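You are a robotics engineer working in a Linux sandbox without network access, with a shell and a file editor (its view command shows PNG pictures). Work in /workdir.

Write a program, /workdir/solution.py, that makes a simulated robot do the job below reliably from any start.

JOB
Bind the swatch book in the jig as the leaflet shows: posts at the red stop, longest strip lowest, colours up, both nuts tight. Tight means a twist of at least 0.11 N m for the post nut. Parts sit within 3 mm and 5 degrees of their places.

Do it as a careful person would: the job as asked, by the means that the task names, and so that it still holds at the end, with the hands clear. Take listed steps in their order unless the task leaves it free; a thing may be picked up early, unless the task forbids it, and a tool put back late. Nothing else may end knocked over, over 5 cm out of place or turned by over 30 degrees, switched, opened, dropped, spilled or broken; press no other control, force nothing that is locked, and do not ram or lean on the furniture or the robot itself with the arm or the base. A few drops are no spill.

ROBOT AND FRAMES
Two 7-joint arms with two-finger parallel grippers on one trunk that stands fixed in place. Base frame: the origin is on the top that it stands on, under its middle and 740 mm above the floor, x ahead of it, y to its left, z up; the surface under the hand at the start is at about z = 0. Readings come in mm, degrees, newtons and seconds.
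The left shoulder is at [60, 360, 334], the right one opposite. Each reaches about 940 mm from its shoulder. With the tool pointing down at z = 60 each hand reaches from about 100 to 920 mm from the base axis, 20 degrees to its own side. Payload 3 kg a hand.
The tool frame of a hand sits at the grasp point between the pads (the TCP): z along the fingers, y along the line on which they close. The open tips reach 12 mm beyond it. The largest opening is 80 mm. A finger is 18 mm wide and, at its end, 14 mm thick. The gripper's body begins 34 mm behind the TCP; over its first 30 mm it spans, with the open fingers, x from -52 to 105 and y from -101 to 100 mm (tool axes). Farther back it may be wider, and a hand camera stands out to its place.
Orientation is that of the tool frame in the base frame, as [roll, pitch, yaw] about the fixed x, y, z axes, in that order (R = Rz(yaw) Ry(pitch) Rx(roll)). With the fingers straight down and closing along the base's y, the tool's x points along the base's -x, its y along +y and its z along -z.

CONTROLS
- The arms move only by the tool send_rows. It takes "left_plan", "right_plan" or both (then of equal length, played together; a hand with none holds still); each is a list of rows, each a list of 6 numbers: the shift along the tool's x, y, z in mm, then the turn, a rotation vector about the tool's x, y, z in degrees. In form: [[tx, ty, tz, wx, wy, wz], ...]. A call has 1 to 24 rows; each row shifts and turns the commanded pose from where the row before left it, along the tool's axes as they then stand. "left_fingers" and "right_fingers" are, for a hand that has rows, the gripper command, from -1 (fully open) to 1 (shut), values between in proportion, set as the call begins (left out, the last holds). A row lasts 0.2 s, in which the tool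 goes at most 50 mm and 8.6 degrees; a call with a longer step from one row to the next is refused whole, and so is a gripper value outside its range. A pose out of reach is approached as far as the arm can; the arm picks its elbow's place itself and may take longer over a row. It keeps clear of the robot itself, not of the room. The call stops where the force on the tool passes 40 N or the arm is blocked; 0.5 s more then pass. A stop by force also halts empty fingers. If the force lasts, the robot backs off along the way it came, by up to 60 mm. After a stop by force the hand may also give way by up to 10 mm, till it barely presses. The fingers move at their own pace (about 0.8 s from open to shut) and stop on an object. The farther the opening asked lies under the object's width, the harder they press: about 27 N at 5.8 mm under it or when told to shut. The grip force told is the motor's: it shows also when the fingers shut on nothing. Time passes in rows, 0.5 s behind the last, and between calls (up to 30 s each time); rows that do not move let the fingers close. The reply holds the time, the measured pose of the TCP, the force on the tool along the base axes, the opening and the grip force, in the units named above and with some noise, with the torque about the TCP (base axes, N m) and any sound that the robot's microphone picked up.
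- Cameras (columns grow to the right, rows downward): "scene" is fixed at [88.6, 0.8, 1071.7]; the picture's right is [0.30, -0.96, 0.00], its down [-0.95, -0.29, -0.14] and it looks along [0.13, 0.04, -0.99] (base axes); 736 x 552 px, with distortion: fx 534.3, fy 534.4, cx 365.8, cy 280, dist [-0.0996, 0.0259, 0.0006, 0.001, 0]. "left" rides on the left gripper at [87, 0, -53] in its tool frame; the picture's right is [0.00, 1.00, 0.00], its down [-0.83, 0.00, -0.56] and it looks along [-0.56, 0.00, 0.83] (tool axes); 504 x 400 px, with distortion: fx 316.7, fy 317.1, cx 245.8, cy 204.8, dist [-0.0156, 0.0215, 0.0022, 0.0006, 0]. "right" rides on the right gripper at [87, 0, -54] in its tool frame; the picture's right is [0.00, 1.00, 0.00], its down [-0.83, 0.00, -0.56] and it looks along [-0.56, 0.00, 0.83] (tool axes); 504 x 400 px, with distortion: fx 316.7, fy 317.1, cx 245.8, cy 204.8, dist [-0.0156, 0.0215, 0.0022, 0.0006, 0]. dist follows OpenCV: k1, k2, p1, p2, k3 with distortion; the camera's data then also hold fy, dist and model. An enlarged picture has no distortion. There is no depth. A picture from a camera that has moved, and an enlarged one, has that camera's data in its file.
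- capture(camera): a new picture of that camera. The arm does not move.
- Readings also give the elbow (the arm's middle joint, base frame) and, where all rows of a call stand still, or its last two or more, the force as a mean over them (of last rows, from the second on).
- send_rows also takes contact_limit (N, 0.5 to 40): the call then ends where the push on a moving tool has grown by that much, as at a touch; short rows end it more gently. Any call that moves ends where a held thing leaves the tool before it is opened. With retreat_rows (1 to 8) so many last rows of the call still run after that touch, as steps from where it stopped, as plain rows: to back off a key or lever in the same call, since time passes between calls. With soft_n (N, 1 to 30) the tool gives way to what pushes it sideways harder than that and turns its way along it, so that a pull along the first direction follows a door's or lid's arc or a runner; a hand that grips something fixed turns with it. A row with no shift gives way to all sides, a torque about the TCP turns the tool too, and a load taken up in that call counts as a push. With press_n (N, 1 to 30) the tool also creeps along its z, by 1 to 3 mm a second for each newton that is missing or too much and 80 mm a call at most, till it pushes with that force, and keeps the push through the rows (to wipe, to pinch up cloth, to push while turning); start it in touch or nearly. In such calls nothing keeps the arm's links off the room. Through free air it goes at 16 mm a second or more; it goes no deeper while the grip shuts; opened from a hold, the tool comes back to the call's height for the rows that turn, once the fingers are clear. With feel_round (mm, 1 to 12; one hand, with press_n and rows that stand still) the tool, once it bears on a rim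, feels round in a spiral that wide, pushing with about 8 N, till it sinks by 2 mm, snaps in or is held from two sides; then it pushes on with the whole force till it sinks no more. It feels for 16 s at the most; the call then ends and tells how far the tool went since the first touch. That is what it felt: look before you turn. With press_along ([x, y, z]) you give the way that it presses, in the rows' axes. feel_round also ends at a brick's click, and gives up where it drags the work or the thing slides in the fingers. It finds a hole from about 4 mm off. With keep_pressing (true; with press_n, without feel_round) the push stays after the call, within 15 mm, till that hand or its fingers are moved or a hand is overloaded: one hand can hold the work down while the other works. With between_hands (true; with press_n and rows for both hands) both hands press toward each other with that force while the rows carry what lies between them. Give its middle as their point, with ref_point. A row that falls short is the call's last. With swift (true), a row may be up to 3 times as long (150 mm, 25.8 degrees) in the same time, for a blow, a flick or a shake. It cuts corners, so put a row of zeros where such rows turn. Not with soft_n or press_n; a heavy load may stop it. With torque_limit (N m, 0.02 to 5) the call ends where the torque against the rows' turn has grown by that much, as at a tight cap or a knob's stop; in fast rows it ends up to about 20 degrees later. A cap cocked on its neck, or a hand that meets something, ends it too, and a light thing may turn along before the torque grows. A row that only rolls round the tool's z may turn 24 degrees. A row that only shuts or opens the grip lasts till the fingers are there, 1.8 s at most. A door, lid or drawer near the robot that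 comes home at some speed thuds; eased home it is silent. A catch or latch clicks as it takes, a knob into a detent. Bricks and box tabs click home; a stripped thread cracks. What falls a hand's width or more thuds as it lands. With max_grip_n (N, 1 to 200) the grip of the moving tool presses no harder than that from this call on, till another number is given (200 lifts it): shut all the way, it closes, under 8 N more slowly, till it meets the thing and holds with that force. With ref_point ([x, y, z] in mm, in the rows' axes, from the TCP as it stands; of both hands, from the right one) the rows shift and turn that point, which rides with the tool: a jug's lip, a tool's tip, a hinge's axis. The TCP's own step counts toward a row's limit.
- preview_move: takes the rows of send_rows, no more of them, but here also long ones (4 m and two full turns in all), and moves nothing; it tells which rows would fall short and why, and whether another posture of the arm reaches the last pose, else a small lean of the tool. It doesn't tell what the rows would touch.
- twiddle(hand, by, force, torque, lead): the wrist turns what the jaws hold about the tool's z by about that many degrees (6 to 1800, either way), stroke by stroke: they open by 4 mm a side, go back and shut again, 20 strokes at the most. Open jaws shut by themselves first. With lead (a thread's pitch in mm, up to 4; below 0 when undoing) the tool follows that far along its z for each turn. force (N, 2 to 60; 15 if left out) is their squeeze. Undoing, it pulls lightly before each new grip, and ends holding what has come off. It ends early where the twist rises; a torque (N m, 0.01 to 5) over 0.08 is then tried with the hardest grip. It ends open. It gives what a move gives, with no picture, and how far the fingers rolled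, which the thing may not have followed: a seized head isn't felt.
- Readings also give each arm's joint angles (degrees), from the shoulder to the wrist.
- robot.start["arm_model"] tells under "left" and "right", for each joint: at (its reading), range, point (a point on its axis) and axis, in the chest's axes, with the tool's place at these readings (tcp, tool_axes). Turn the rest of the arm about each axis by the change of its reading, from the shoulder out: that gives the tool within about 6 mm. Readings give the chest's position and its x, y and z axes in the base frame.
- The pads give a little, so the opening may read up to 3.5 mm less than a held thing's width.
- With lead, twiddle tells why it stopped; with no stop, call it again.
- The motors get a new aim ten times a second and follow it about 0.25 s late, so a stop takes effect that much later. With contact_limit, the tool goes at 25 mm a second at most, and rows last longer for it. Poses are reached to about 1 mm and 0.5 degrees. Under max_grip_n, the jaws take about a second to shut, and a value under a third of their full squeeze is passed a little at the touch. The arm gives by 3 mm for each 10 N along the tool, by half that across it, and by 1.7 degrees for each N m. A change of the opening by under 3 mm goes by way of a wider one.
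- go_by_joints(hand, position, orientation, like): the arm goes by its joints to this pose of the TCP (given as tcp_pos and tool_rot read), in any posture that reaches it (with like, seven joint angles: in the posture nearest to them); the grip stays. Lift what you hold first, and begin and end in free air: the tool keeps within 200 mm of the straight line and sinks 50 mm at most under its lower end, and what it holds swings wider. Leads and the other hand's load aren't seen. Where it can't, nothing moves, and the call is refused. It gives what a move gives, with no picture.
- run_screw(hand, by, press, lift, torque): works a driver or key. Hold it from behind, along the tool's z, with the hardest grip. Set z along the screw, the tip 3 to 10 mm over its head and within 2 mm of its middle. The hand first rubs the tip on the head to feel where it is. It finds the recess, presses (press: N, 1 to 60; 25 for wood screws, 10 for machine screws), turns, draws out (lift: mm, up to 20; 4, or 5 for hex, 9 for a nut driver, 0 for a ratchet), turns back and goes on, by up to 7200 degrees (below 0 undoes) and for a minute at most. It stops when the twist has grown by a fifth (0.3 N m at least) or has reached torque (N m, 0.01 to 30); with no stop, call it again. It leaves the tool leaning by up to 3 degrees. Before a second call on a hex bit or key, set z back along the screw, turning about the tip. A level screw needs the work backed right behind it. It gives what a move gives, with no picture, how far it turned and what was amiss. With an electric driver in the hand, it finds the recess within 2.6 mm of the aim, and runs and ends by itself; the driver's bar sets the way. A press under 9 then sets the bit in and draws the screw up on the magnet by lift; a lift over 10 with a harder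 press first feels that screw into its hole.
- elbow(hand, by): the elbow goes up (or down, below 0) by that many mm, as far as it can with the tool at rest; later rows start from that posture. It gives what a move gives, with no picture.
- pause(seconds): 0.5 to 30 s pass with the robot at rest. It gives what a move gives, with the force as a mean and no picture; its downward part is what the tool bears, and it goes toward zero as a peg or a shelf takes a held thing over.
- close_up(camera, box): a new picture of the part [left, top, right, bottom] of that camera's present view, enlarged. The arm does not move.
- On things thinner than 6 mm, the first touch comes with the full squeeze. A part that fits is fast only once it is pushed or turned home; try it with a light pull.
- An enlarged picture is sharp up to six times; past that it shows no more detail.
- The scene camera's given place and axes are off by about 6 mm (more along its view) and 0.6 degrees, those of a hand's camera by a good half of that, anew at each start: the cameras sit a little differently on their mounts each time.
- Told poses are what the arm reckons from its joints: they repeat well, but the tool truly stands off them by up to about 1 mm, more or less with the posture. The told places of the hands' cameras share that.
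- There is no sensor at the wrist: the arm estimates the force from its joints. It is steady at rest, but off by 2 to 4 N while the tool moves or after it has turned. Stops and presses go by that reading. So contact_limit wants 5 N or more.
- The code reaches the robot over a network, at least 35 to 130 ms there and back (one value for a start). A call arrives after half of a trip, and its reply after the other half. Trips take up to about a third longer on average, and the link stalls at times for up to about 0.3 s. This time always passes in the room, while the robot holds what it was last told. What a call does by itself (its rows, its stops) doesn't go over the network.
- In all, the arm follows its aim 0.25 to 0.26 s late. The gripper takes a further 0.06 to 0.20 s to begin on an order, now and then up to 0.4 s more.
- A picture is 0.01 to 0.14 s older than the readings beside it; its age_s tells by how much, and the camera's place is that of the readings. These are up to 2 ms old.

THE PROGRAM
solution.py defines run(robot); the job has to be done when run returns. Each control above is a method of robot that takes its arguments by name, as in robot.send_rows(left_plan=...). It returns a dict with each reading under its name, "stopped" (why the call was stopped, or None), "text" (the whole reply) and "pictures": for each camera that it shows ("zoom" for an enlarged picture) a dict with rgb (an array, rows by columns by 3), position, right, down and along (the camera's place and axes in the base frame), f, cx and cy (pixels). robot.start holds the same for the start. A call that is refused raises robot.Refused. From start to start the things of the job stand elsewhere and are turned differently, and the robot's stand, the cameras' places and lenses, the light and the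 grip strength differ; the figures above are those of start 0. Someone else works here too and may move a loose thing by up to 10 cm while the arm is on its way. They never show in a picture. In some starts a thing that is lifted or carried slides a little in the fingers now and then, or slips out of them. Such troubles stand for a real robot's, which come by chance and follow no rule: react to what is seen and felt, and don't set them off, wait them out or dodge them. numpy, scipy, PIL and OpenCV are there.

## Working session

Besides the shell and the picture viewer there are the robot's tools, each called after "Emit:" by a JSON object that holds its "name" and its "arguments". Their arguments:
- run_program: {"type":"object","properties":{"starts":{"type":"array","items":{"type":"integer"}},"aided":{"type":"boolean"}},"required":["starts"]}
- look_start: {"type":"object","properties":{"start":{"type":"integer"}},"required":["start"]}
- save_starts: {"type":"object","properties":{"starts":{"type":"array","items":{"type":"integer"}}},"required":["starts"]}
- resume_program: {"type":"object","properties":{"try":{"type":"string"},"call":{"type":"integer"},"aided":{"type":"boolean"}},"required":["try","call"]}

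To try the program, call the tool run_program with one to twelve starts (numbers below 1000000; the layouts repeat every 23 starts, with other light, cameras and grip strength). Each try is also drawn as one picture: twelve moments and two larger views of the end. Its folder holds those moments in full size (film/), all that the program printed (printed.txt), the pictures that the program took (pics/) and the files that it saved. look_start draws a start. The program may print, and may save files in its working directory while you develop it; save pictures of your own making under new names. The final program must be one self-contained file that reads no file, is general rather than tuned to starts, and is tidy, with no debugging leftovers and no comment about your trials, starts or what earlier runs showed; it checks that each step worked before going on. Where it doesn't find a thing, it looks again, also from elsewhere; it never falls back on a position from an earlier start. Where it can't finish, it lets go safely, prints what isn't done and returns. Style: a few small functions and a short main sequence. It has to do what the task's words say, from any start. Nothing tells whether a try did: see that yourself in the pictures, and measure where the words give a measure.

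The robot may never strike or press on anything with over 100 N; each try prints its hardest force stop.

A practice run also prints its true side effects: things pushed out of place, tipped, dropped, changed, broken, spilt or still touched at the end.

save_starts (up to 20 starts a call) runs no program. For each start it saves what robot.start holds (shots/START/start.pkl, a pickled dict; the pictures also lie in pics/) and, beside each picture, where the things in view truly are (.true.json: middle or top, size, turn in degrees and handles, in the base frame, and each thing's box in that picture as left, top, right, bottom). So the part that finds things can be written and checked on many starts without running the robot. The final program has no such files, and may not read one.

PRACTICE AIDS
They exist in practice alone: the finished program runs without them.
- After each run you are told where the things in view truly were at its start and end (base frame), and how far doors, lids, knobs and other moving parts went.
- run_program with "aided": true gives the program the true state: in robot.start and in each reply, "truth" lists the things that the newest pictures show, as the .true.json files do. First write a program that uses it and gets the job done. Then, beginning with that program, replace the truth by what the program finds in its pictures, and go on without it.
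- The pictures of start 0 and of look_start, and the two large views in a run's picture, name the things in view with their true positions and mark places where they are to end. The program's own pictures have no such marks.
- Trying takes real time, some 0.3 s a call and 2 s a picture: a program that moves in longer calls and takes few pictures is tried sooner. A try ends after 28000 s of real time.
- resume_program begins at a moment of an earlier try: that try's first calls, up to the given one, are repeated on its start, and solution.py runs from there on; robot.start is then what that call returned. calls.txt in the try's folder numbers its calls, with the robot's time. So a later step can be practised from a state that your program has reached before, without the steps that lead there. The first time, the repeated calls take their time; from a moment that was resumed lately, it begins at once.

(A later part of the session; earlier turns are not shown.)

View /tmp/a.png

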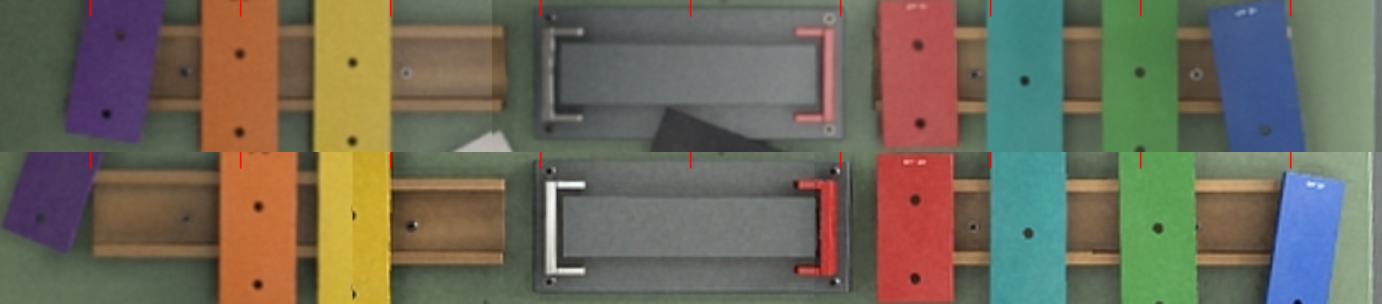

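```bash
cd /workdir && wc -l src/*.py && cat src/a_head.py src/b_vision.py
```

```text
  117 src/a_head.py
  332 src/b_vision.py
  173 src/c_arm.py
  128 src/d_bench.py
  115 src/e_plan.py
  231 src/f_task.py
 1096 total
"""Binds the swatch book: back cover into the jig, strips and front cover onto its posts, two nuts.

Lengths are in mm, angles in degrees; a pose is a 4 x 4 matrix in the base frame. The frame of a
plate sits in the middle of its top face, x pointing to the end with the holes. The jig's frame
sits on the table, x pointing to the red stop. A nut's frame sits in the middle of its foot.
"""
from collections import namedtuple
from itertools import product

import cv2
import numpy as np
from scipy.ndimage import gaussian_filter1d
from scipy.spatial.transform import Rotation

Part = namedtuple("Part", "name paint length")
PLATES = [Part("back cover", "black", 176), Part("purple strip", "purple", 165),
          Part("blue strip", "blue", 154), Part("teal strip", "teal", 143),
          Part("green strip", "green", 132), Part("yellow strip", "yellow", 121),
          Part("orange strip", "orange", 110), Part("red strip", "red", 99),
          Part("front cover", "white", 88)]
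NUTS = [Part("first nut", "brass", 23.4), Part("second nut", "brass", 23.4)]
BACK = PLATES[0]
WIDTH, THICK = 50.0, 3.0
HOLES, HOLE_RADIUS = (16.0, 68.0), 3.5          # measured from the end of a plate
POST_HEIGHT = 34.0                              # above the back cover
BED_HEIGHT, STOP_HEIGHT = 16.0, 19.4
RAIL_HEIGHT = 12.0                              # of the racks, which run on from both ends of the jig
NUT_PROFILE = ((8.5, 0), (8.5, 4), (11.7, 11), (11.7, 21.5), (10.5, 23))    # radius, height
PITCH, TWIST = 1.0, 0.16                        # of the thread; N m to which a nut is tightened

AIMS = ((0, 0), (0, 0), (0, 1.6), (0, -1.6), (1.6, 0), (-1.6, 0))           # tried in turn over a post
CARRY = 90.0                                    # height of the TCP on its way
DETOUR = 60.0                                   # cost of setting a part down for another grip
BLOCKED = 1000.0                                # cost of a grip that the fingers cannot get to
# Rounds of looking over the table: x and z of the TCP, lean of the tool, and the places along y.
LOOKOUTS = ((360, 440, 27, (640, 330, 20, -290)), (330, 380, 42, (760, 460, 160, -140, -440)),
            (430, 330, 22, (-420, -180, 60, 300, 540, 780)))
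FINGER_TIP, FINGER_THICK = 12.0, 14.2
# Edges of the finger at +y as its camera sees them, y counted from the face of the pad.
FINGER_EDGES = (((6.4, 9, 11.55), (6.4, 1, 11.55)), ((8.8, 14.15, -4), (8.8, 14.1, 7)),
                ((-8.8, 0, 0), (-8.8, 0, -5.2)), ((-8.8, 1, -5.67), (-8.8, 7, -5.67)),
                ((9, 22.9, -17), (9, 16, -7)), ((-9, 8.42, -7), (-9, 13.53, -17)))

TABLE_RGB = np.array([0.87, 1.0, 0.81])
# Ranges of hue, saturation and brightness (that of the table nearby is 1).
PAINTS = {"table": ((65, 150), (0.10, 0.31), (0, 9)), "red": ((-20, 12), (0.35, 1), (0.3, 9)),
          "orange": ((13, 30), (0.5, 1), (0.8, 9)), "yellow": ((38, 62), (0.45, 1), (0.9, 9)),
          "green": ((95, 140), (0.31, 1), (0.6, 9)), "teal": ((160, 198), (0.3, 1), (0.4, 9)),
          "blue": ((205, 245), (0.3, 1), (0.4, 9)), "purple": ((250, 300), (0.22, 1), (0.3, 9)),
          "brass": ((25, 62), (0.38, 1), (0, 9)),
          "black": ((-40, 320), (0, 0.2), (0, 0.62)), "grey": ((-40, 320), (0, 0.12), (0.5, 1.3)),
          "white": ((-40, 320), (0, 0.13), (1.15, 9)), "paper": ((25, 75), (0.04, 0.2), (0.95, 9))}


class Unfinished(Exception):
    """A step could not be done."""


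# ---------------------------------------------------------------- geometry

def shift(x=0.0, y=0.0, z=0.0):
    pose = np.eye(4)
    pose[:3, 3] = x, y, z
    return pose


def turn(x=0.0, y=0.0, z=0.0):
    pose = np.eye(4)
    pose[:3, :3] = Rotation.from_rotvec([x, y, z], degrees=True).as_matrix()
    return pose


def inverse(pose):
    return np.linalg.inv(pose)


def apply(pose, points):
    return np.asarray(points, float) @ pose[:3, :3].T + pose[:3, 3]


def between(first, second):
    """Shift and rotation vector that lead from one pose to another, in the axes of the first."""
    step = inverse(first) @ second
    return np.r_[step[:3, 3], Rotation.from_matrix(step[:3, :3]).as_rotvec(degrees=True)]


def heading(pose):
    return np.degrees(np.arctan2(-pose[0, 1], pose[1, 1]))


def tilt(pose):
    return np.degrees(np.arccos(min(1.0, abs(pose[2, 2]))))


def level(pose, z=None):
    return shift(pose[0, 3], pose[1, 3], pose[2, 3] if z is None else z) @ turn(z=heading(pose))


def raised(pose, z=CARRY):
    return shift(z=max(0.0, z - pose[2, 3])) @ pose


def close(first, second, distance, angle):
    way = between(first, second)
    return np.linalg.norm(way[:3]) < distance and np.linalg.norm(way[3:]) < angle


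def wrap(angle, middle=0.0):
    return (angle - middle + 180) % 360 - 180 + middle


def grid(xs, ys, zs=(0.0,)):
    return np.stack(np.meshgrid(xs, ys, zs, indexing="ij"), -1).reshape(-1, 3).astype(float)


DOWN = turn(y=180)


# ---------------------------------------------------------------- pictures

class View:
    """An undistorted picture, the pose of its camera, and which of its pixels the fingers hide."""

    def __init__(self, picture, camera, balance, fingers=()):
        self.rgb = picture["rgb"].astype(np.float32) * np.float32(balance)
        self.focal, self.centre = picture["f"], np.array([picture["cx"], picture["cy"]])
        self.camera = camera
        self.smooth = cv2.GaussianBlur(self.rgb, (0, 0), 0.8)
        self.clear = np.pad(np.ones_like(self.rgb[2:-2, 2:-2, 0]), 2)
        for corners in fingers:
            self.hide(corners)
        self.hsv = cv2.cvtColor(self.smooth, cv2.COLOR_RGB2HSV)
        self.hsv[..., 0] = wrap(self.hsv[..., 0], 140)
        self.hsv[..., 2] /= 255
        self.hsv[..., 2] /= self.table_light()

    def hide(self, points):
        hull = cv2.convexHull(np.int32(np.clip(self.project(points), -1e4, 1e4)))
        cv2.fillConvexPoly(self.clear, hull, 0)
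        cv2.polylines(self.clear, [hull], True, 0, 5)

    def table_light(self):
        """The brightness of the table round each pixel."""
        table, value = self.paint("table"), self.hsv[..., 2]
        mean = ((table * value).sum() + 0.5) / (table.sum() + 1)
        spread = [cv2.blur(cv2.blur(image, (61, 61)), (61, 61)) for image in (table * value, table)]
        return (spread[0] + 0.02 * mean) / (spread[1] + 0.02)

    def paint(self, name):
        low, high = np.array(PAINTS[name], np.float32).T
        return cv2.inRange(self.hsv, low, high) / np.float32(255) * self.clear

    def project(self, points):
        local = apply(inverse(self.camera), points)
        return local[..., :2] / np.maximum(local[..., 2:], 1) * self.focal + self.centre

    def in_line(self, first, second):
        """Whether two places lie within 18 mm of one line of sight."""
        ray, other = (pose[:3, 3] - self.camera[:3, 3] for pose in (first, second))
        return np.linalg.norm(np.cross(ray, other)) < 18 * np.linalg.norm(ray)

    def shows(self, image, points):
        """The values of an image of this view at points of the room; 0 outside it."""
        return sample(image, self.project(points))


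def sample(image, pixels):
    pixels = np.clip(pixels, -1e4, 1e4).astype(np.float32)
    if pixels.ndim == 2:
        return sample(image, pixels[None])[0]
    return cv2.remap(image, pixels[..., 0], pixels[..., 1], cv2.INTER_LINEAR)


def white_balance(picture):
    """Gains that give the table its own colour."""
    rgb = cv2.GaussianBlur(picture["rgb"].astype(np.float32), (0, 0), 1.5)
    table = cv2.inRange(cv2.cvtColor(rgb, cv2.COLOR_RGB2HSV), (58, 0.11, 40), (170, 0.45, 245)) > 0
    if table.mean() < 0.05:
        return np.ones(3)
    colour = np.median(rgb[table], axis=0)
    return TABLE_RGB * colour[1] / colour


# ---------------------------------------------------------------- outlines
# An outline is a function of the eye's place in the thing's frame. It gives groups of edge points
# (point, tangent, drop to the other edge of a side face in sight), each group with its paint.

def line(start, end, count):
    start, end = np.array(start, float), np.array(end, float)
    steps = (np.arange(count)[:, None] + 1) / (count + 1)
    tangent = (end - start) / np.linalg.norm(end - start)
    return np.c_[start + steps * (end - start), np.tile(tangent, (count, 1)), np.zeros(count)]


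def with_sides(edges, eye, height):
    outward = np.cross(edges[:, 3:6], (0, 0, 1))
    edges[:, 6] = height * (((eye - edges[:, :3]) * outward).sum(1) > 0)
    return edges


def at_foot(edges):
    """Moves edge points down their side faces, to where a plate stands out against what is behind it."""
    return edges - edges[:, 6:] * (0, 0, 1, 0, 0, 0, 2)


def polygon(corners, z, spacing):
    sides = zip(corners, corners[1:] + corners[:1])
    return np.vstack([line((*a, z), (*b, z), max(1, int(np.hypot(*np.subtract(a, b)) / spacing)))
                      for a, b in sides])


def rectangle(length, width, z, spacing):
    x, y = length / 2, width / 2
    return polygon([(-x, -y), (x, -y), (x, y), (-x, y)], z, spacing)


def ring(x, z, radius, count):
    angle = np.linspace(0, -2 * np.pi, count, endpoint=False)
    cos, sin, zero = np.cos(angle), np.sin(angle), np.zeros(count)
    return np.c_[x + radius * cos, radius * sin, z + zero, sin, -cos, zero, zero]


def silhouette(profile, x, eye, count):
    """Edge points round an upright turned part."""
    points = np.vstack([ring(x, z, radius, 48)[:, :3] for radius, z in profile])
    ahead = points.mean(0) - eye
    right = np.cross(ahead, (0.01, 0.02, 1))
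    axes = np.array([right, np.cross(ahead, right), ahead])
    seen = (points - eye) @ (axes.T / np.linalg.norm(axes, axis=1))
    flat = seen[:, :2] / seen[:, 2:]
    hull = cv2.convexHull(np.float32(1000 * flat), clockwise=True, returnPoints=False).ravel()
    hull = np.r_[hull, hull[0]]
    run = np.r_[0, np.cumsum(np.linalg.norm(np.diff(flat[hull], axis=0), axis=1))]
    at = np.linspace(0, run[-1], count, endpoint=False)
    here, onward = (np.stack([np.interp(s, run, axis) for axis in points[hull].T], 1)
                    for s in (at, at + run[-1] / 300))
    tangent = (onward - here) / np.linalg.norm(onward - here, axis=1, keepdims=True)
    return np.c_[here, tangent, np.zeros(count)]


def hole_places(plate):
    return [plate.length / 2 - distance for distance in HOLES]


def posts_outline(covered):
    profile = ((3, covered), (3, POST_HEIGHT - 5), (1.7, POST_HEIGHT))
    return lambda eye: [(silhouette(profile, x, eye, 30), "brass") for x in hole_places(BACK)]


def plate_outline(plate):
    def outline(eye):
        rim = at_foot(with_sides(rectangle(plate.length, WIDTH, 0, 3), eye, THICK))
        if plate is BACK:
            return [(rim, plate.paint)] + posts_outline(0)(eye)
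        holes = [with_sides(ring(x, 0, HOLE_RADIUS, 16), eye, THICK) for x in hole_places(plate)]
        return [(edges, plate.paint) for edges in [rim] + holes]
    return outline


def jig_outline(eye):
    half = [(95.8, 30.85), (70.1, 30.85), (70.1, 25.85), (88.8, 25.85)]
    red = polygon(half + [(x, -y) for x, y in reversed(half)], STOP_HEIGHT, 2.5)
    grey = red * (-1, -1, 1, -1, -1, 1, 1)
    return [(with_sides(rectangle(209.6, 90, 6.8, 8), eye, 7), None),
            (with_sides(rectangle(169.6, 39.6, BED_HEIGHT, 8), eye, 9), None),
            (with_sides(red, eye, 12), "red"), (with_sides(grey, eye, 12), None)]


def nut_outline(eye):
    return [(silhouette(NUT_PROFILE, 0, eye, 60), "brass")]


def fingers_outline(opening):
    right = np.vstack([line(start, end, 10) for start, end in FINGER_EDGES])
    right[:, 1] += opening / 2
    return lambda eye: [(right, None), (right * (1, -1, 1, -1, 1, -1, 1), None)]


def finger_blocks(tool, opening):
    """The corners of the tip and of the shank of either finger."""
    tip = grid((-9, 9), (0, 14.5), (-6, 12))
    shank = np.r_[grid((-10, 10), (7, 15.5), [-5]), grid((-11, 11), (22, 36), [-34])]
    return [apply(tool, (block + (0, opening / 2, 0)) * (1, side, 1))
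            for block in (tip, shank) for side in (1, -1)]


# ---------------------------------------------------------------- fitting outlines to pictures

Fit = namedtuple("Fit", "pose quality support")


def find_edges(view, pose, edges, inside, reach):
    """Seeks each edge point's edge across the outline: gives pixel, normal and whether found."""
    points = apply(pose, edges[:, :3])
    pixels = view.project(points)
    along = view.project(points + 0.05 * edges[:, 3:6] @ pose[:3, :3].T) - pixels
    normal = along[:, ::-1] * (-1, 1) / (np.linalg.norm(along, axis=1, keepdims=True) + 1e-9)
    steps = np.arange(-np.ceil(reach) - 1, np.ceil(reach) + 1.1, 0.5)
    track = pixels[:, None] + steps[:, None] * normal[:, None]
    slope = gaussian_filter1d(np.sqrt(sample(view.smooth, track) + 10), 1.0, axis=1, order=1)
    slope = np.linalg.norm(slope, axis=2)
    before, at, after = slope[:, :-2], slope[:, 1:-1], slope[:, 2:]
    track, steps = track[:, 1:-1], steps[1:-1]
    score = np.sqrt(at) * (at >= before) * (at > after) * (at > 0.06) * (sample(view.clear, track) > 0.9)
    score *= 1 - 0.4 * (steps / steps[-1]) ** 2
    if inside is not None:
        score *= 0.3 + sample(inside, track - 2 * normal[:, None]) * (
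            1 - 0.5 * sample(inside, track + 2 * normal[:, None]))
    best = np.arange(len(edges)), score.argmax(1)
    peak = (before - after)[best] / np.minimum((before - 2 * at + after)[best], -1e-9) / 4
    return track[best] + np.clip(peak, -0.25, 0.25)[:, None] * normal, normal, score[best] > 0


def misses(view, pose, edges, targets, normal):
    """By how many pixels each point misses its edge, and how that changes with the pose."""
    upper, lower = edges[:, :3], edges[:, :3] - edges[:, 6:] * (0, 0, 1)
    miss = [((view.project(apply(pose, points)) - targets) * normal).sum(1) for points in (upper, lower)]
    is_lower = abs(miss[1]) < abs(miss[0])
    points, miss = np.where(is_lower[:, None], lower, upper), np.where(is_lower, miss[1], miss[0])
    nudges = [axis + 0 * points for axis in np.eye(3)]
    nudges += [np.radians(np.cross(axis, points)) for axis in np.eye(3)]
    moved = ((view.project(apply(pose, points + 0.01 * np.array(nudges))) - targets) * normal).sum(2)
    return miss, np.c_[(moved - miss).T / 0.01, np.ones(len(miss))]


def fit_outline(view, outline, guess, doubt, reach):
    """Moves an outline from a guess onto the picture's edges.

    doubt is how far each of the six coordinates may be off, reach how far off (mm) an edge is
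    sought. A seventh unknown takes up the swelling of the outline by blur. The quality is the
    share of the points in sight that end on an edge, as a mean over the groups of the outline.
    The support ranks rival fits: it grows with each group that is seen to fit.
    """
    scale = view.focal / np.linalg.norm(guess[:3, 3] - view.camera[:3, 3])
    finest = max(2.0, 0.6 * scale)
    stiffness = np.diag(np.r_[doubt, 0.4] ** -2.0)
    pose, swelling, paints = guess, 0.0, {None: None}
    for span in np.r_[np.geomspace(max(reach * scale, finest), finest, 5), finest]:
        groups = outline(apply(inverse(pose), view.camera[:3, 3]))
        paints.update({paint: view.paint(paint) for _, paint in groups if paint not in paints})
        finds = [find_edges(view, pose, edges, paints[paint], span) for edges, paint in groups]
        targets, normal, found = (np.concatenate(part) for part in zip(*finds))
        edges = np.vstack([edges for edges, _ in groups])
        for tolerance in span * np.array([0.6, 0.3, 0.2]):
            miss, slopes = misses(view, pose, edges, targets - swelling * normal, normal)
            weight = found * np.where(edges[:, 6], 0.3, 1) / (1 + (miss / tolerance) ** 2) ** 2
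            weighted = slopes.T * weight * (2 / span) ** 2
            pull = stiffness @ np.r_[between(guess, pose), swelling]
            step = -np.linalg.solve(weighted @ slopes + stiffness, weighted @ miss + pull)
            pose, swelling = pose @ shift(*step[:3]) @ turn(*step[3:6]), swelling + step[6]
    in_sight = view.shows(view.clear, apply(pose, edges[:, :3])) > 0.9
    hit = found & in_sight & (abs(miss) < 0.4 * finest)
    cuts = np.cumsum([len(edges) for edges, _ in groups])[:-1]
    shares = [hits.sum() / seen.sum() for hits, seen in zip(np.split(hit, cuts), np.split(in_sight, cuts))
              if seen.mean() > 0.3]
    return Fit(pose, np.mean(shares) if shares else 0.0, sum(shares) - 0.35 * len(shares) - 0.1 * abs(swelling))


def best_fit(view, outline, guesses, doubt, reach):
    fits = [fit_outline(view, outline, guess, doubt, reach) for guess in guesses]
    return max(fits, key=lambda fit: fit.support, default=Fit(None, 0.0, 0.0))


# ---------------------------------------------------------------- finding things

CELL = 2.5
MAP_X, MAP_Y = np.arange(-60, 620, CELL), np.arange(-700, 1000, CELL)


def from_above(view, image, z):
    """An image of the view, laid onto the level plane at a height."""
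    return view.shows(image, grid(MAP_X, MAP_Y, [z]).reshape(len(MAP_X), len(MAP_Y), 3))


def match(layers, z, angles, count, least):
    """The best level poses of a pattern: layers are pairs of a map and a weight function of x, y."""
    cells = np.argwhere(sum(image for image, _ in layers) > 0.5)
    if len(cells) == 0:
        return []
    low, high = cells.min(0), cells.max(0) + 1
    x, y = np.mgrid[-50:51, -50:51] * CELL
    scores = []
    for angle in np.radians(angles):
        along, across = x * np.cos(angle) + y * np.sin(angle), y * np.cos(angle) - x * np.sin(angle)
        scores.append(sum(cv2.filter2D(image[low[0]:high[0], low[1]:high[1]], -1,
                                       np.float32(weights(along, across)), borderType=cv2.BORDER_CONSTANT)
                          for image, weights in layers))
    best, turned, poses = np.max(scores, 0), np.argmax(scores, 0), []
    while len(poses) < count and best.max() > least:
        i, j = np.unravel_index(best.argmax(), best.shape)
        poses.append(shift(MAP_X[low[0] + i], MAP_Y[low[1] + j], z) @ turn(z=angles[turned[i, j]]))
        best[max(i - 8, 0):i + 9, max(j - 8, 0):j + 9] = 0
    return poses


def patch(length, width, rim=8):
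    """Weights that ask for a filled rectangle with an empty rim."""
    def weights(x, y):
        beyond = np.maximum(abs(x) - length / 2, abs(y) - width / 2)
        inner, outer = beyond < 0, (beyond > 2) & (beyond < 2 + rim)
        return inner / inner.sum() - outer / outer.sum()
    return weights


def painted(view, plate, pose):
    """The share of the plate's face in sight that has its paint."""
    face = apply(pose, grid(np.linspace(-0.45, 0.45, 16) * plate.length, (-18, -9, 9, 18)))
    return view.shows(view.paint(plate.paint), face).sum() / max(view.shows(view.clear, face).sum(), 16)


def lookalikes(part, pose):
    """The poses in which a part covers much the same place."""
    return [pose] if part in NUTS else [pose, pose @ turn(z=180)]


def fit_part(view, part, guesses, reach=8):
    """The best fit of a part from some guesses, or None if it does not look like that part."""
    if part in NUTS:
        fit = best_fit(view, nut_outline, guesses, (reach, reach, 1, 0.3, 0.3, 0.1), min(reach, 5))
        return fit if fit.quality > 0.68 else None
    fit = best_fit(view, plate_outline(part), guesses, reach * np.array([1, 1, 0.75, 1.25, 0.75, 0.75]), reach)
    if fit.quality < (0.45 if part is BACK else 0.58) or fit.pose[2, 3] < -6 or painted(view, part, fit.pose) < 0.6:
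        return None
    lowest = apply(fit.pose, rectangle(part.length, WIDTH, -THICK, 3)[:, :3])[:, 2].min()
    return fit._replace(pose=shift(z=max(0.0, -lowest)) @ fit.pose)


def find_part(view, part, floor):
    """Fits of everything that looks like a part and lies at about this height."""
    if part in NUTS:
        painting = from_above(view, view.paint(part.paint), floor + 12)
        guesses = match([(painting, patch(20, 20, 14))], floor, [0], 6, 0.4)
    else:
        painting = from_above(view, view.paint(part.paint), floor + 9)
        guesses = match([(painting, patch(part.length, WIDTH))], floor + 9, np.arange(0, 180, 6), 3, 0.45)
    fits = [fit_part(view, part, lookalikes(part, guess)) for guess in guesses]
    return [fit for fit in fits if fit and fit.pose[2, 3] < 70]


def find_jig(view):
    def stop(x, y):
        inner = (x > 70) & (x < 97) & (abs(y) < 32) & ((x > 88) | (abs(y) > 25))
        outer = (x > 50) & (x < 112) & (abs(y) < 20) & (abs(x - 92) > 10)
        return inner / inner.sum() - outer / outer.sum()
    dull = np.maximum(view.paint("grey"), view.paint("black"))
    layers = [(from_above(view, view.paint("red"), 15), stop), (from_above(view, dull, 7), patch(210, 90))]
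    guesses = [level(pose, 0) for pose in match(layers, 0, np.arange(0, 360, 3), 3, 0.7)]
    fit = best_fit(view, jig_outline, guesses, (5, 5, 0.5, 0.1, 0.1, 3), 4)
    return fit if fit.quality > 0.5 else None
```

```bash
cd /workdir && cat src/c_arm.py src/d_bench.py
```

```text
# ---------------------------------------------------------------- an arm

class Arm:
    """One arm with its gripper and camera.

    Its posture is 0 with the wrist between base and hand, as usual. Close to its own base the arm
    only reaches with the wrist swung round beyond the hand, one way (1) or the other (-1).
    """

    def __init__(self, robot, side):
        self.robot, self.side, self.sign, self.posture = robot, side, 1 if side == "left" else -1, 0
        self.model, self.chest = robot.start["arm_model"][side], shift(*robot.start["chest position"])
        self.shoulder = apply(self.chest, self.model["point"][0])
        self.base = shift(*self.shoulder[:2])
        self.rest = self.base @ turn(z=60 * self.sign) @ shift(360, 0, 300) @ DOWN
        self.read(robot.start)
        self.lens = robot.start["pictures"][side]
        camera = shift(*self.lens["position"])
        camera[:3, :3] = Rotation.from_matrix(
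            np.c_[self.lens["right"], self.lens["down"], self.lens["along"]]).as_matrix()
        self.mount, self.balance, self.calibrated = inverse(self.pose) @ camera, np.ones(3), False

    def read(self, reply):
        self.pose = shift(*reply[self.side + "_tcp_pos"])
        self.pose[:3, :3] = Rotation.from_euler("xyz", reply[self.side + "_tool_rot"], degrees=True).as_matrix()
        self.opening = reply[self.side + "_gripper_width"]
        self.loaded = self.opening > 12 and reply[self.side + "_gripper_force"] > 5
        self.joints, self.stopped = np.array(reply[self.side + "_joint angles"]), reply.get("stopped")
        return reply

    def calibrate(self, picture):
        """Finds from the open fingers in a picture how the camera sits on its mount."""
        guesses = [shift(*self.mount[:3, :3] @ offset) for offset in grid(range(-6, 7, 3), range(-6, 7, 3), (-4, 0, 4))]
        fit = best_fit(View(picture, self.mount, np.ones(3)), fingers_outline(self.opening), guesses,
                       (4, 4, 4, 0.3, 0.3, 0.3), 2)
        self.balance = white_balance(picture)
        if fit.quality > 0.7:
            self.mount, self.calibrated = inverse(fit.pose) @ self.mount, True

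    def look(self):
        box = [0, 0, *self.lens["rgb"].shape[1::-1]]
        picture = self.robot.close_up(camera=self.side, box=box)["pictures"]["zoom"]
        if not self.calibrated:
            self.calibrate(picture)
        return View(picture, self.pose @ self.mount, self.balance, finger_blocks(self.pose, self.opening))

    def tool_at(self, joints):
        pose = shift(*self.model["tcp"])
        pose[:3, :3] = Rotation.from_matrix(np.transpose(self.model["tool_axes"])).as_matrix()
        for point, axis, angle in list(zip(self.model["point"], self.model["axis"], joints - self.model["at"]))[::-1]:
            pose = shift(*point) @ turn(*np.multiply(axis, angle)) @ inverse(shift(*point)) @ pose
        return self.chest @ pose

    def last_joint(self, tool, posture):
        """How far the last joint is from the middle of its range at a tool pose."""
        x, y, _ = apply(inverse(tool), self.shoulder)
        return wrap(self.sign * np.degrees(np.arctan2(y, x)) + 45 - 115 * posture)

    def twist(self):
        return wrap(self.last_joint(self.pose, self.posture), self.joints[6] + 45)

    def reaches(self, tool, posture):
        x, y, z = apply(inverse(tool), self.shoulder)
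        radius, rise, twist = np.hypot(x, y), z + 207, abs(self.last_joint(tool, posture))
        if np.hypot(*(tool[:2, 3] - self.shoulder[:2] * (1, -1))) < 265:
            return False
        if posture:
            return 150 < radius < min(385, 290 - 2.7 * rise) and twist < 124
        return 228 < np.hypot(radius - 88, rise) < 708 and twist < 150

    def postures(self, *tools):
        """The postures that reach all of these tool poses, the present one first."""
        return [posture for posture in (self.posture, 0, 1, -1) if all(self.reaches(tool, posture) for tool in tools)]

    def move(self, *poses, pace=40.0, opening=None, **options):
        """Goes straight through the poses at pace mm a row; False if it did not get there."""
        path = [self.pose]
        for pose in poses:
            start, way = path[-1], between(path[-1], pose)
            count = int(max(np.linalg.norm(way[:3]) / pace, np.linalg.norm(way[3:]) / 8)) + 1
            path += [start @ shift(*step[:3]) @ turn(*step[3:]) for step in np.linspace(way / count, way, count)]
        if opening is not None:
            options[self.side + "_fingers"] = float(1 - opening / 40)
        for first in range(0, len(path) - 1, 24):
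            leg = path[first:first + 25]
            options[self.side + "_plan"] = [between(*pair).tolist() for pair in zip(leg, leg[1:])]
            self.read(self.robot.send_rows(**options))
            if self.stopped or not close(self.pose, leg[-1], 5, 4):
                return False
        return True

    def fingers(self, opening):
        self.move(self.pose, opening=opening)

    def ease(self, tool):
        """Comes down on a pose in short steps, each of which takes out what the last one missed."""
        return all(self.move(shift(z=height) @ tool, pace=15) for height in (7, 4, 2, 0))

    def route(self, target):
        """Poses up, round the arm's own base and down, turning the way that the last joint allows."""
        ends = [raised(self.pose), raised(target)]
        spokes = [complex(*(end[:2, 3] - self.shoulder[:2])) for end in ends]
        twist = self.last_joint(ends[1], self.posture) - self.twist()
        swing = wrap(heading(ends[1]) - heading(ends[0]), self.sign * twist + np.diff(np.angle(spokes, True))[0])
        lean = between(turn(z=swing) @ ends[0], ends[1])[3:]
        poses = ends[:1]
        for share in np.linspace(0, 1, 2 + int(max(abs(swing) / 25, abs(spokes[1] - spokes[0]) / 78)))[1:-1]:
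            pose = turn(z=share * swing) @ ends[0] @ turn(*share * lean)
            pose[:3, 3] = (1 - share) * ends[0][:3, 3] + share * ends[1][:3, 3]
            spoke = pose[:2, 3] - self.shoulder[:2]
            pose[:2, 3] += spoke * max(0, (260 if self.posture else 330) / np.linalg.norm(spoke) - 1)
            poses.append(pose)
        return poses + [ends[1], target]

    def stance(self, posture, bearing, twist):
        """The joints that hold the hand low beside the base, in the direction of a bearing."""
        joints = np.array([-74, 14, 84, 154, 149, -28, -28] if posture else [0, -9, 0, 165, 0, 24, 0], float)
        joints[::2] *= posture
        return joints + (-self.sign * bearing, 0, 0, 0, 0, 0, twist - 45)

    def swing(self, joints, tool=None):
        """Goes by the joints, in hops so short that a held part barely tips; a given tool pose is kept."""
        hops = 1 + int(abs(joints - self.joints)[:6].max() / (30 if self.loaded else 80))
        for like in np.linspace(self.joints, joints, hops + 1)[1:]:
            pose = self.tool_at(like) if tool is None else tool
            angles = Rotation.from_matrix(pose[:3, :3]).as_euler("xyz", degrees=True)
            try:
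                self.read(self.robot.go_by_joints(hand=self.side, position=pose[:3, 3].tolist(),
                                                  orientation=angles.tolist(), like=like.tolist()))
            except self.robot.Refused:
                continue
        self.posture = int(np.sign(self.joints[4])) if self.joints[5] < -10 else 0

    def straighten(self):
        """Brings an elbow that has wandered sideways back up, with the tool at rest."""
        bearing = np.angle(complex(*(self.pose[:2, 3] - self.shoulder[:2])), True)
        joints = self.stance(self.posture, bearing, self.twist())
        joints[3] = self.joints[3]
        self.swing(joints, self.pose)

    def glide(self, target, opening=None):
        """Follows the route to a pose, straightening the arm where it has wandered or falls short."""
        for attempt in range(3):
            if attempt or (self.posture == 0 and abs(self.joints[[2, 4]]).max() > 60):
                self.move(raised(self.pose))
                self.straighten()
            if self.move(*self.route(target), opening=opening):
                return True
            if self.stopped:
                break
        return False

    def change_posture(self, posture, target):
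        """Swings the wrist round, off to one side where there is room for it."""
        bearing = 50 if self.pose[1, 3] + target[1, 3] > 2 * self.shoulder[1] else -50
        if self.glide(self.tool_at(self.stance(self.posture, bearing, 58 * (posture - self.posture)))):
            if self.posture == 0 and abs(self.joints[2]) > 45:
                self.straighten()
            self.swing(self.stance(posture, bearing, 58 * (self.posture - posture)))
        return self.posture == posture

    def travel(self, target, *onward, opening=None):
        """Goes to a pose over the things on the table, in a posture that also reaches the onward poses."""
        posture = (self.postures(target, *onward) + self.postures(target) + [self.posture])[0]
        while posture != self.posture:
            if not self.change_posture(0 if self.posture else posture, target):
                return False
        return self.glide(target, opening)

    def park(self):
        return close(self.pose, self.rest, 20, 20) or self.travel(self.rest) or self.travel(self.rest)


# ---------------------------------------------------------------- the bench

def surface(part):
    """Points on a part, in its own frame."""
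    if part in NUTS:
        return np.vstack([ring(0, z, radius, 12)[:, :3] for radius, z in NUT_PROFILE])
    face = grid(np.linspace(-0.5, 0.5, 23) * part.length, np.linspace(-0.5, 0.5, 5) * WIDTH)
    return np.r_[face, grid(hole_places(part), [0], (12, 24, POST_HEIGHT))] if part is BACK else face


def gap(points, low, high):
    """How far the nearest point is from a box."""
    return np.maximum(low - points, points - high).max(1).min()


def room(obstacles, tool, opening):
    """How much room the open gripper has at a pose, up to 6 mm; the body's counts a quarter."""
    points = apply(inverse(tool), obstacles)
    points[:, 1] = abs(points[:, 1])
    over_table = apply(tool, grid((-52, 105), (-101, 101), [-34]))[:, 2].min() - 6
    return min(gap(points, (-9, -1, -6), (9, opening / 2 + FINGER_THICK, FINGER_TIP - 2)),
               gap(points, (-11, opening / 2 + 7, -34), (11, opening / 2 + 30, -8)),
               gap(points, (-52, -1, -200), (110, 101, -34)) / 4 + 1, over_table / 4, 6)


class Bench:
    """The two arms and what they have seen of the table."""

    def __init__(self, robot):
        self.arms = [Arm(robot, "left"), Arm(robot, "right")]
        self.ground = {paint: np.zeros((len(MAP_X), len(MAP_Y)), np.float32) for paint in ("table", "paper")}
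        self.loose, self.bound = {}, []
        self.jig = self.book = self.fixed = None

    def make_way_for(self, arm):
        if not all(other.park() for other in self.arms if other is not arm):
            raise Unfinished("one arm cannot get out of the other's way")

    def chart(self, view):
        for paint, image in self.ground.items():
            np.maximum(image, from_above(view, view.paint(paint), 0), out=image)

    def share_of(self, paint, points):
        return sample(self.ground[paint], (points[:, 1::-1] - (MAP_Y[0], MAP_X[0])) / CELL).mean()

    def leaflets(self):
        """Points on the leaflets, which lean back from where the table behind the jig meets paper."""
        foot = np.roll(self.ground["table"], 2, 0) * np.roll(self.ground["paper"], -2, 0) > 0.3
        foot = cv2.morphologyEx(np.uint8(foot), cv2.MORPH_OPEN, np.ones((1, 7)))
        foot = cv2.dilate(foot, np.ones((1, 15))) * (MAP_X > self.jig[0, 3] + 170)[:, None]
        feet = [(MAP_X[column.argmax()] + 5, y) for column, y in zip(foot.T[::4], MAP_Y[::4]) if column.any()]
        return np.reshape([(x + 0.58 * z, y, z) for x, y in feet for z in range(0, 160, 12)], (-1, 3))

    def note_jig(self, views):
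        fits = [fit for fit in map(find_jig, views) if fit]
        if fits:
            self.jig = level(max(fits, key=lambda fit: fit.quality).pose, 0)
            self.book = self.jig @ shift(z=BED_HEIGHT + THICK)
            rails = grid([x for x in range(-410, 411, 5) if abs(x) > 110], (-22, -16, 16, 22), [RAIL_HEIGHT])
            jig = np.vstack([edges[:, :3] for edges, _ in jig_outline(np.zeros(3))] + [rails])
            columns = [(arm.base, 98) for arm in self.arms] + [(np.eye(4), 50)]
            robot = [apply(base, ring(0, z, radius, 24)[:, :3]) for base, radius in columns for z in range(0, 250, 40)]
            self.fixed = np.vstack([apply(self.jig, jig), self.leaflets(), *robot])

    def note_book(self, view):
        """Measures in a close view where the book is, or where the empty jig will hold it."""
        if self.bound:
            covered = THICK * (min(len(self.bound), len(PLATES)) - 1)
            pose, quality, _ = fit_outline(view, posts_outline(covered), level(self.book, BED_HEIGHT + THICK),
                                           (1.5, 1.5, 0.6, 0.1, 0.1, 0.3), 2.5)
        else:
            pose, quality, _ = fit_outline(view, jig_outline, self.jig, (4, 4, 0.7, 0.1, 0.1, 1), 5)
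            pose = pose @ shift(z=BED_HEIGHT + THICK)
        if quality > 0.5:
            self.book = level(pose)

    def obstacles(self, but):
        poses = {**self.loose, **{part: self.seat(part) for part in self.bound}}
        return np.vstack([self.fixed] + [apply(pose, surface(part)) for part, pose in poses.items() if part != but])

    def seat(self, part):
        """Where a part belongs."""
        if part in NUTS:
            return self.book @ shift(hole_places(BACK)[NUTS.index(part)], 0, THICK * (len(PLATES) - 1))
        return self.book @ shift((BACK.length - part.length) / 2, 0, THICK * PLATES.index(part))

    def find(self, part, views, floors=(0,)):
        """Seeks a part all over some views; a nut is not taken for the other nut."""
        taken = [self.loose.get(nut, self.seat(nut)) for nut in NUTS if part in NUTS and nut != part]
        fits = [fit for view, floor in product(views, floors) for fit in find_part(view, part, floor)
                if not any(view.in_line(fit.pose, pose) for pose in taken)]
        if fits:
            self.loose[part] = max(fits, key=lambda fit: fit.support).pose

    def sight(self, part, view):
        """Brings the loose parts in a close view up to date; tells whether this one is there."""
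        for other, pose in list(self.loose.items()):
            in_view = view.shows(view.clear, apply(pose, surface(other))).mean() > 0.6
            fit = fit_part(view, other, lookalikes(other, pose)) if in_view or other == part else None
            if fit:
                self.loose[other] = fit.pose
            elif other == part:
                del self.loose[part]
        if part not in self.loose:
            self.find(part, [view], (0, 9, 20, 31, 43))
        return part in self.loose

    def search(self, part):
        """Looks over the table from above, round after round, till the jig and this part are found."""
        for x, z, lean, ys in LOOKOUTS:
            views = []
            for y in ys:
                arm = self.arms[y < 100]
                self.make_way_for(arm)
                arm.travel(shift(x, y, z) @ DOWN @ turn(y=lean), opening=80)
                views.append(arm.look())
                self.chart(views[-1])
            if self.jig is None:
                self.note_jig(views)
            if self.jig is not None:
                for missing in PLATES + NUTS:
                    if missing not in self.loose and missing not in self.bound:
                        self.find(missing, views)
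                if part in self.loose:
                    return
        raise Unfinished("I cannot find " + ("the jig" if self.jig is None else "it"))
```

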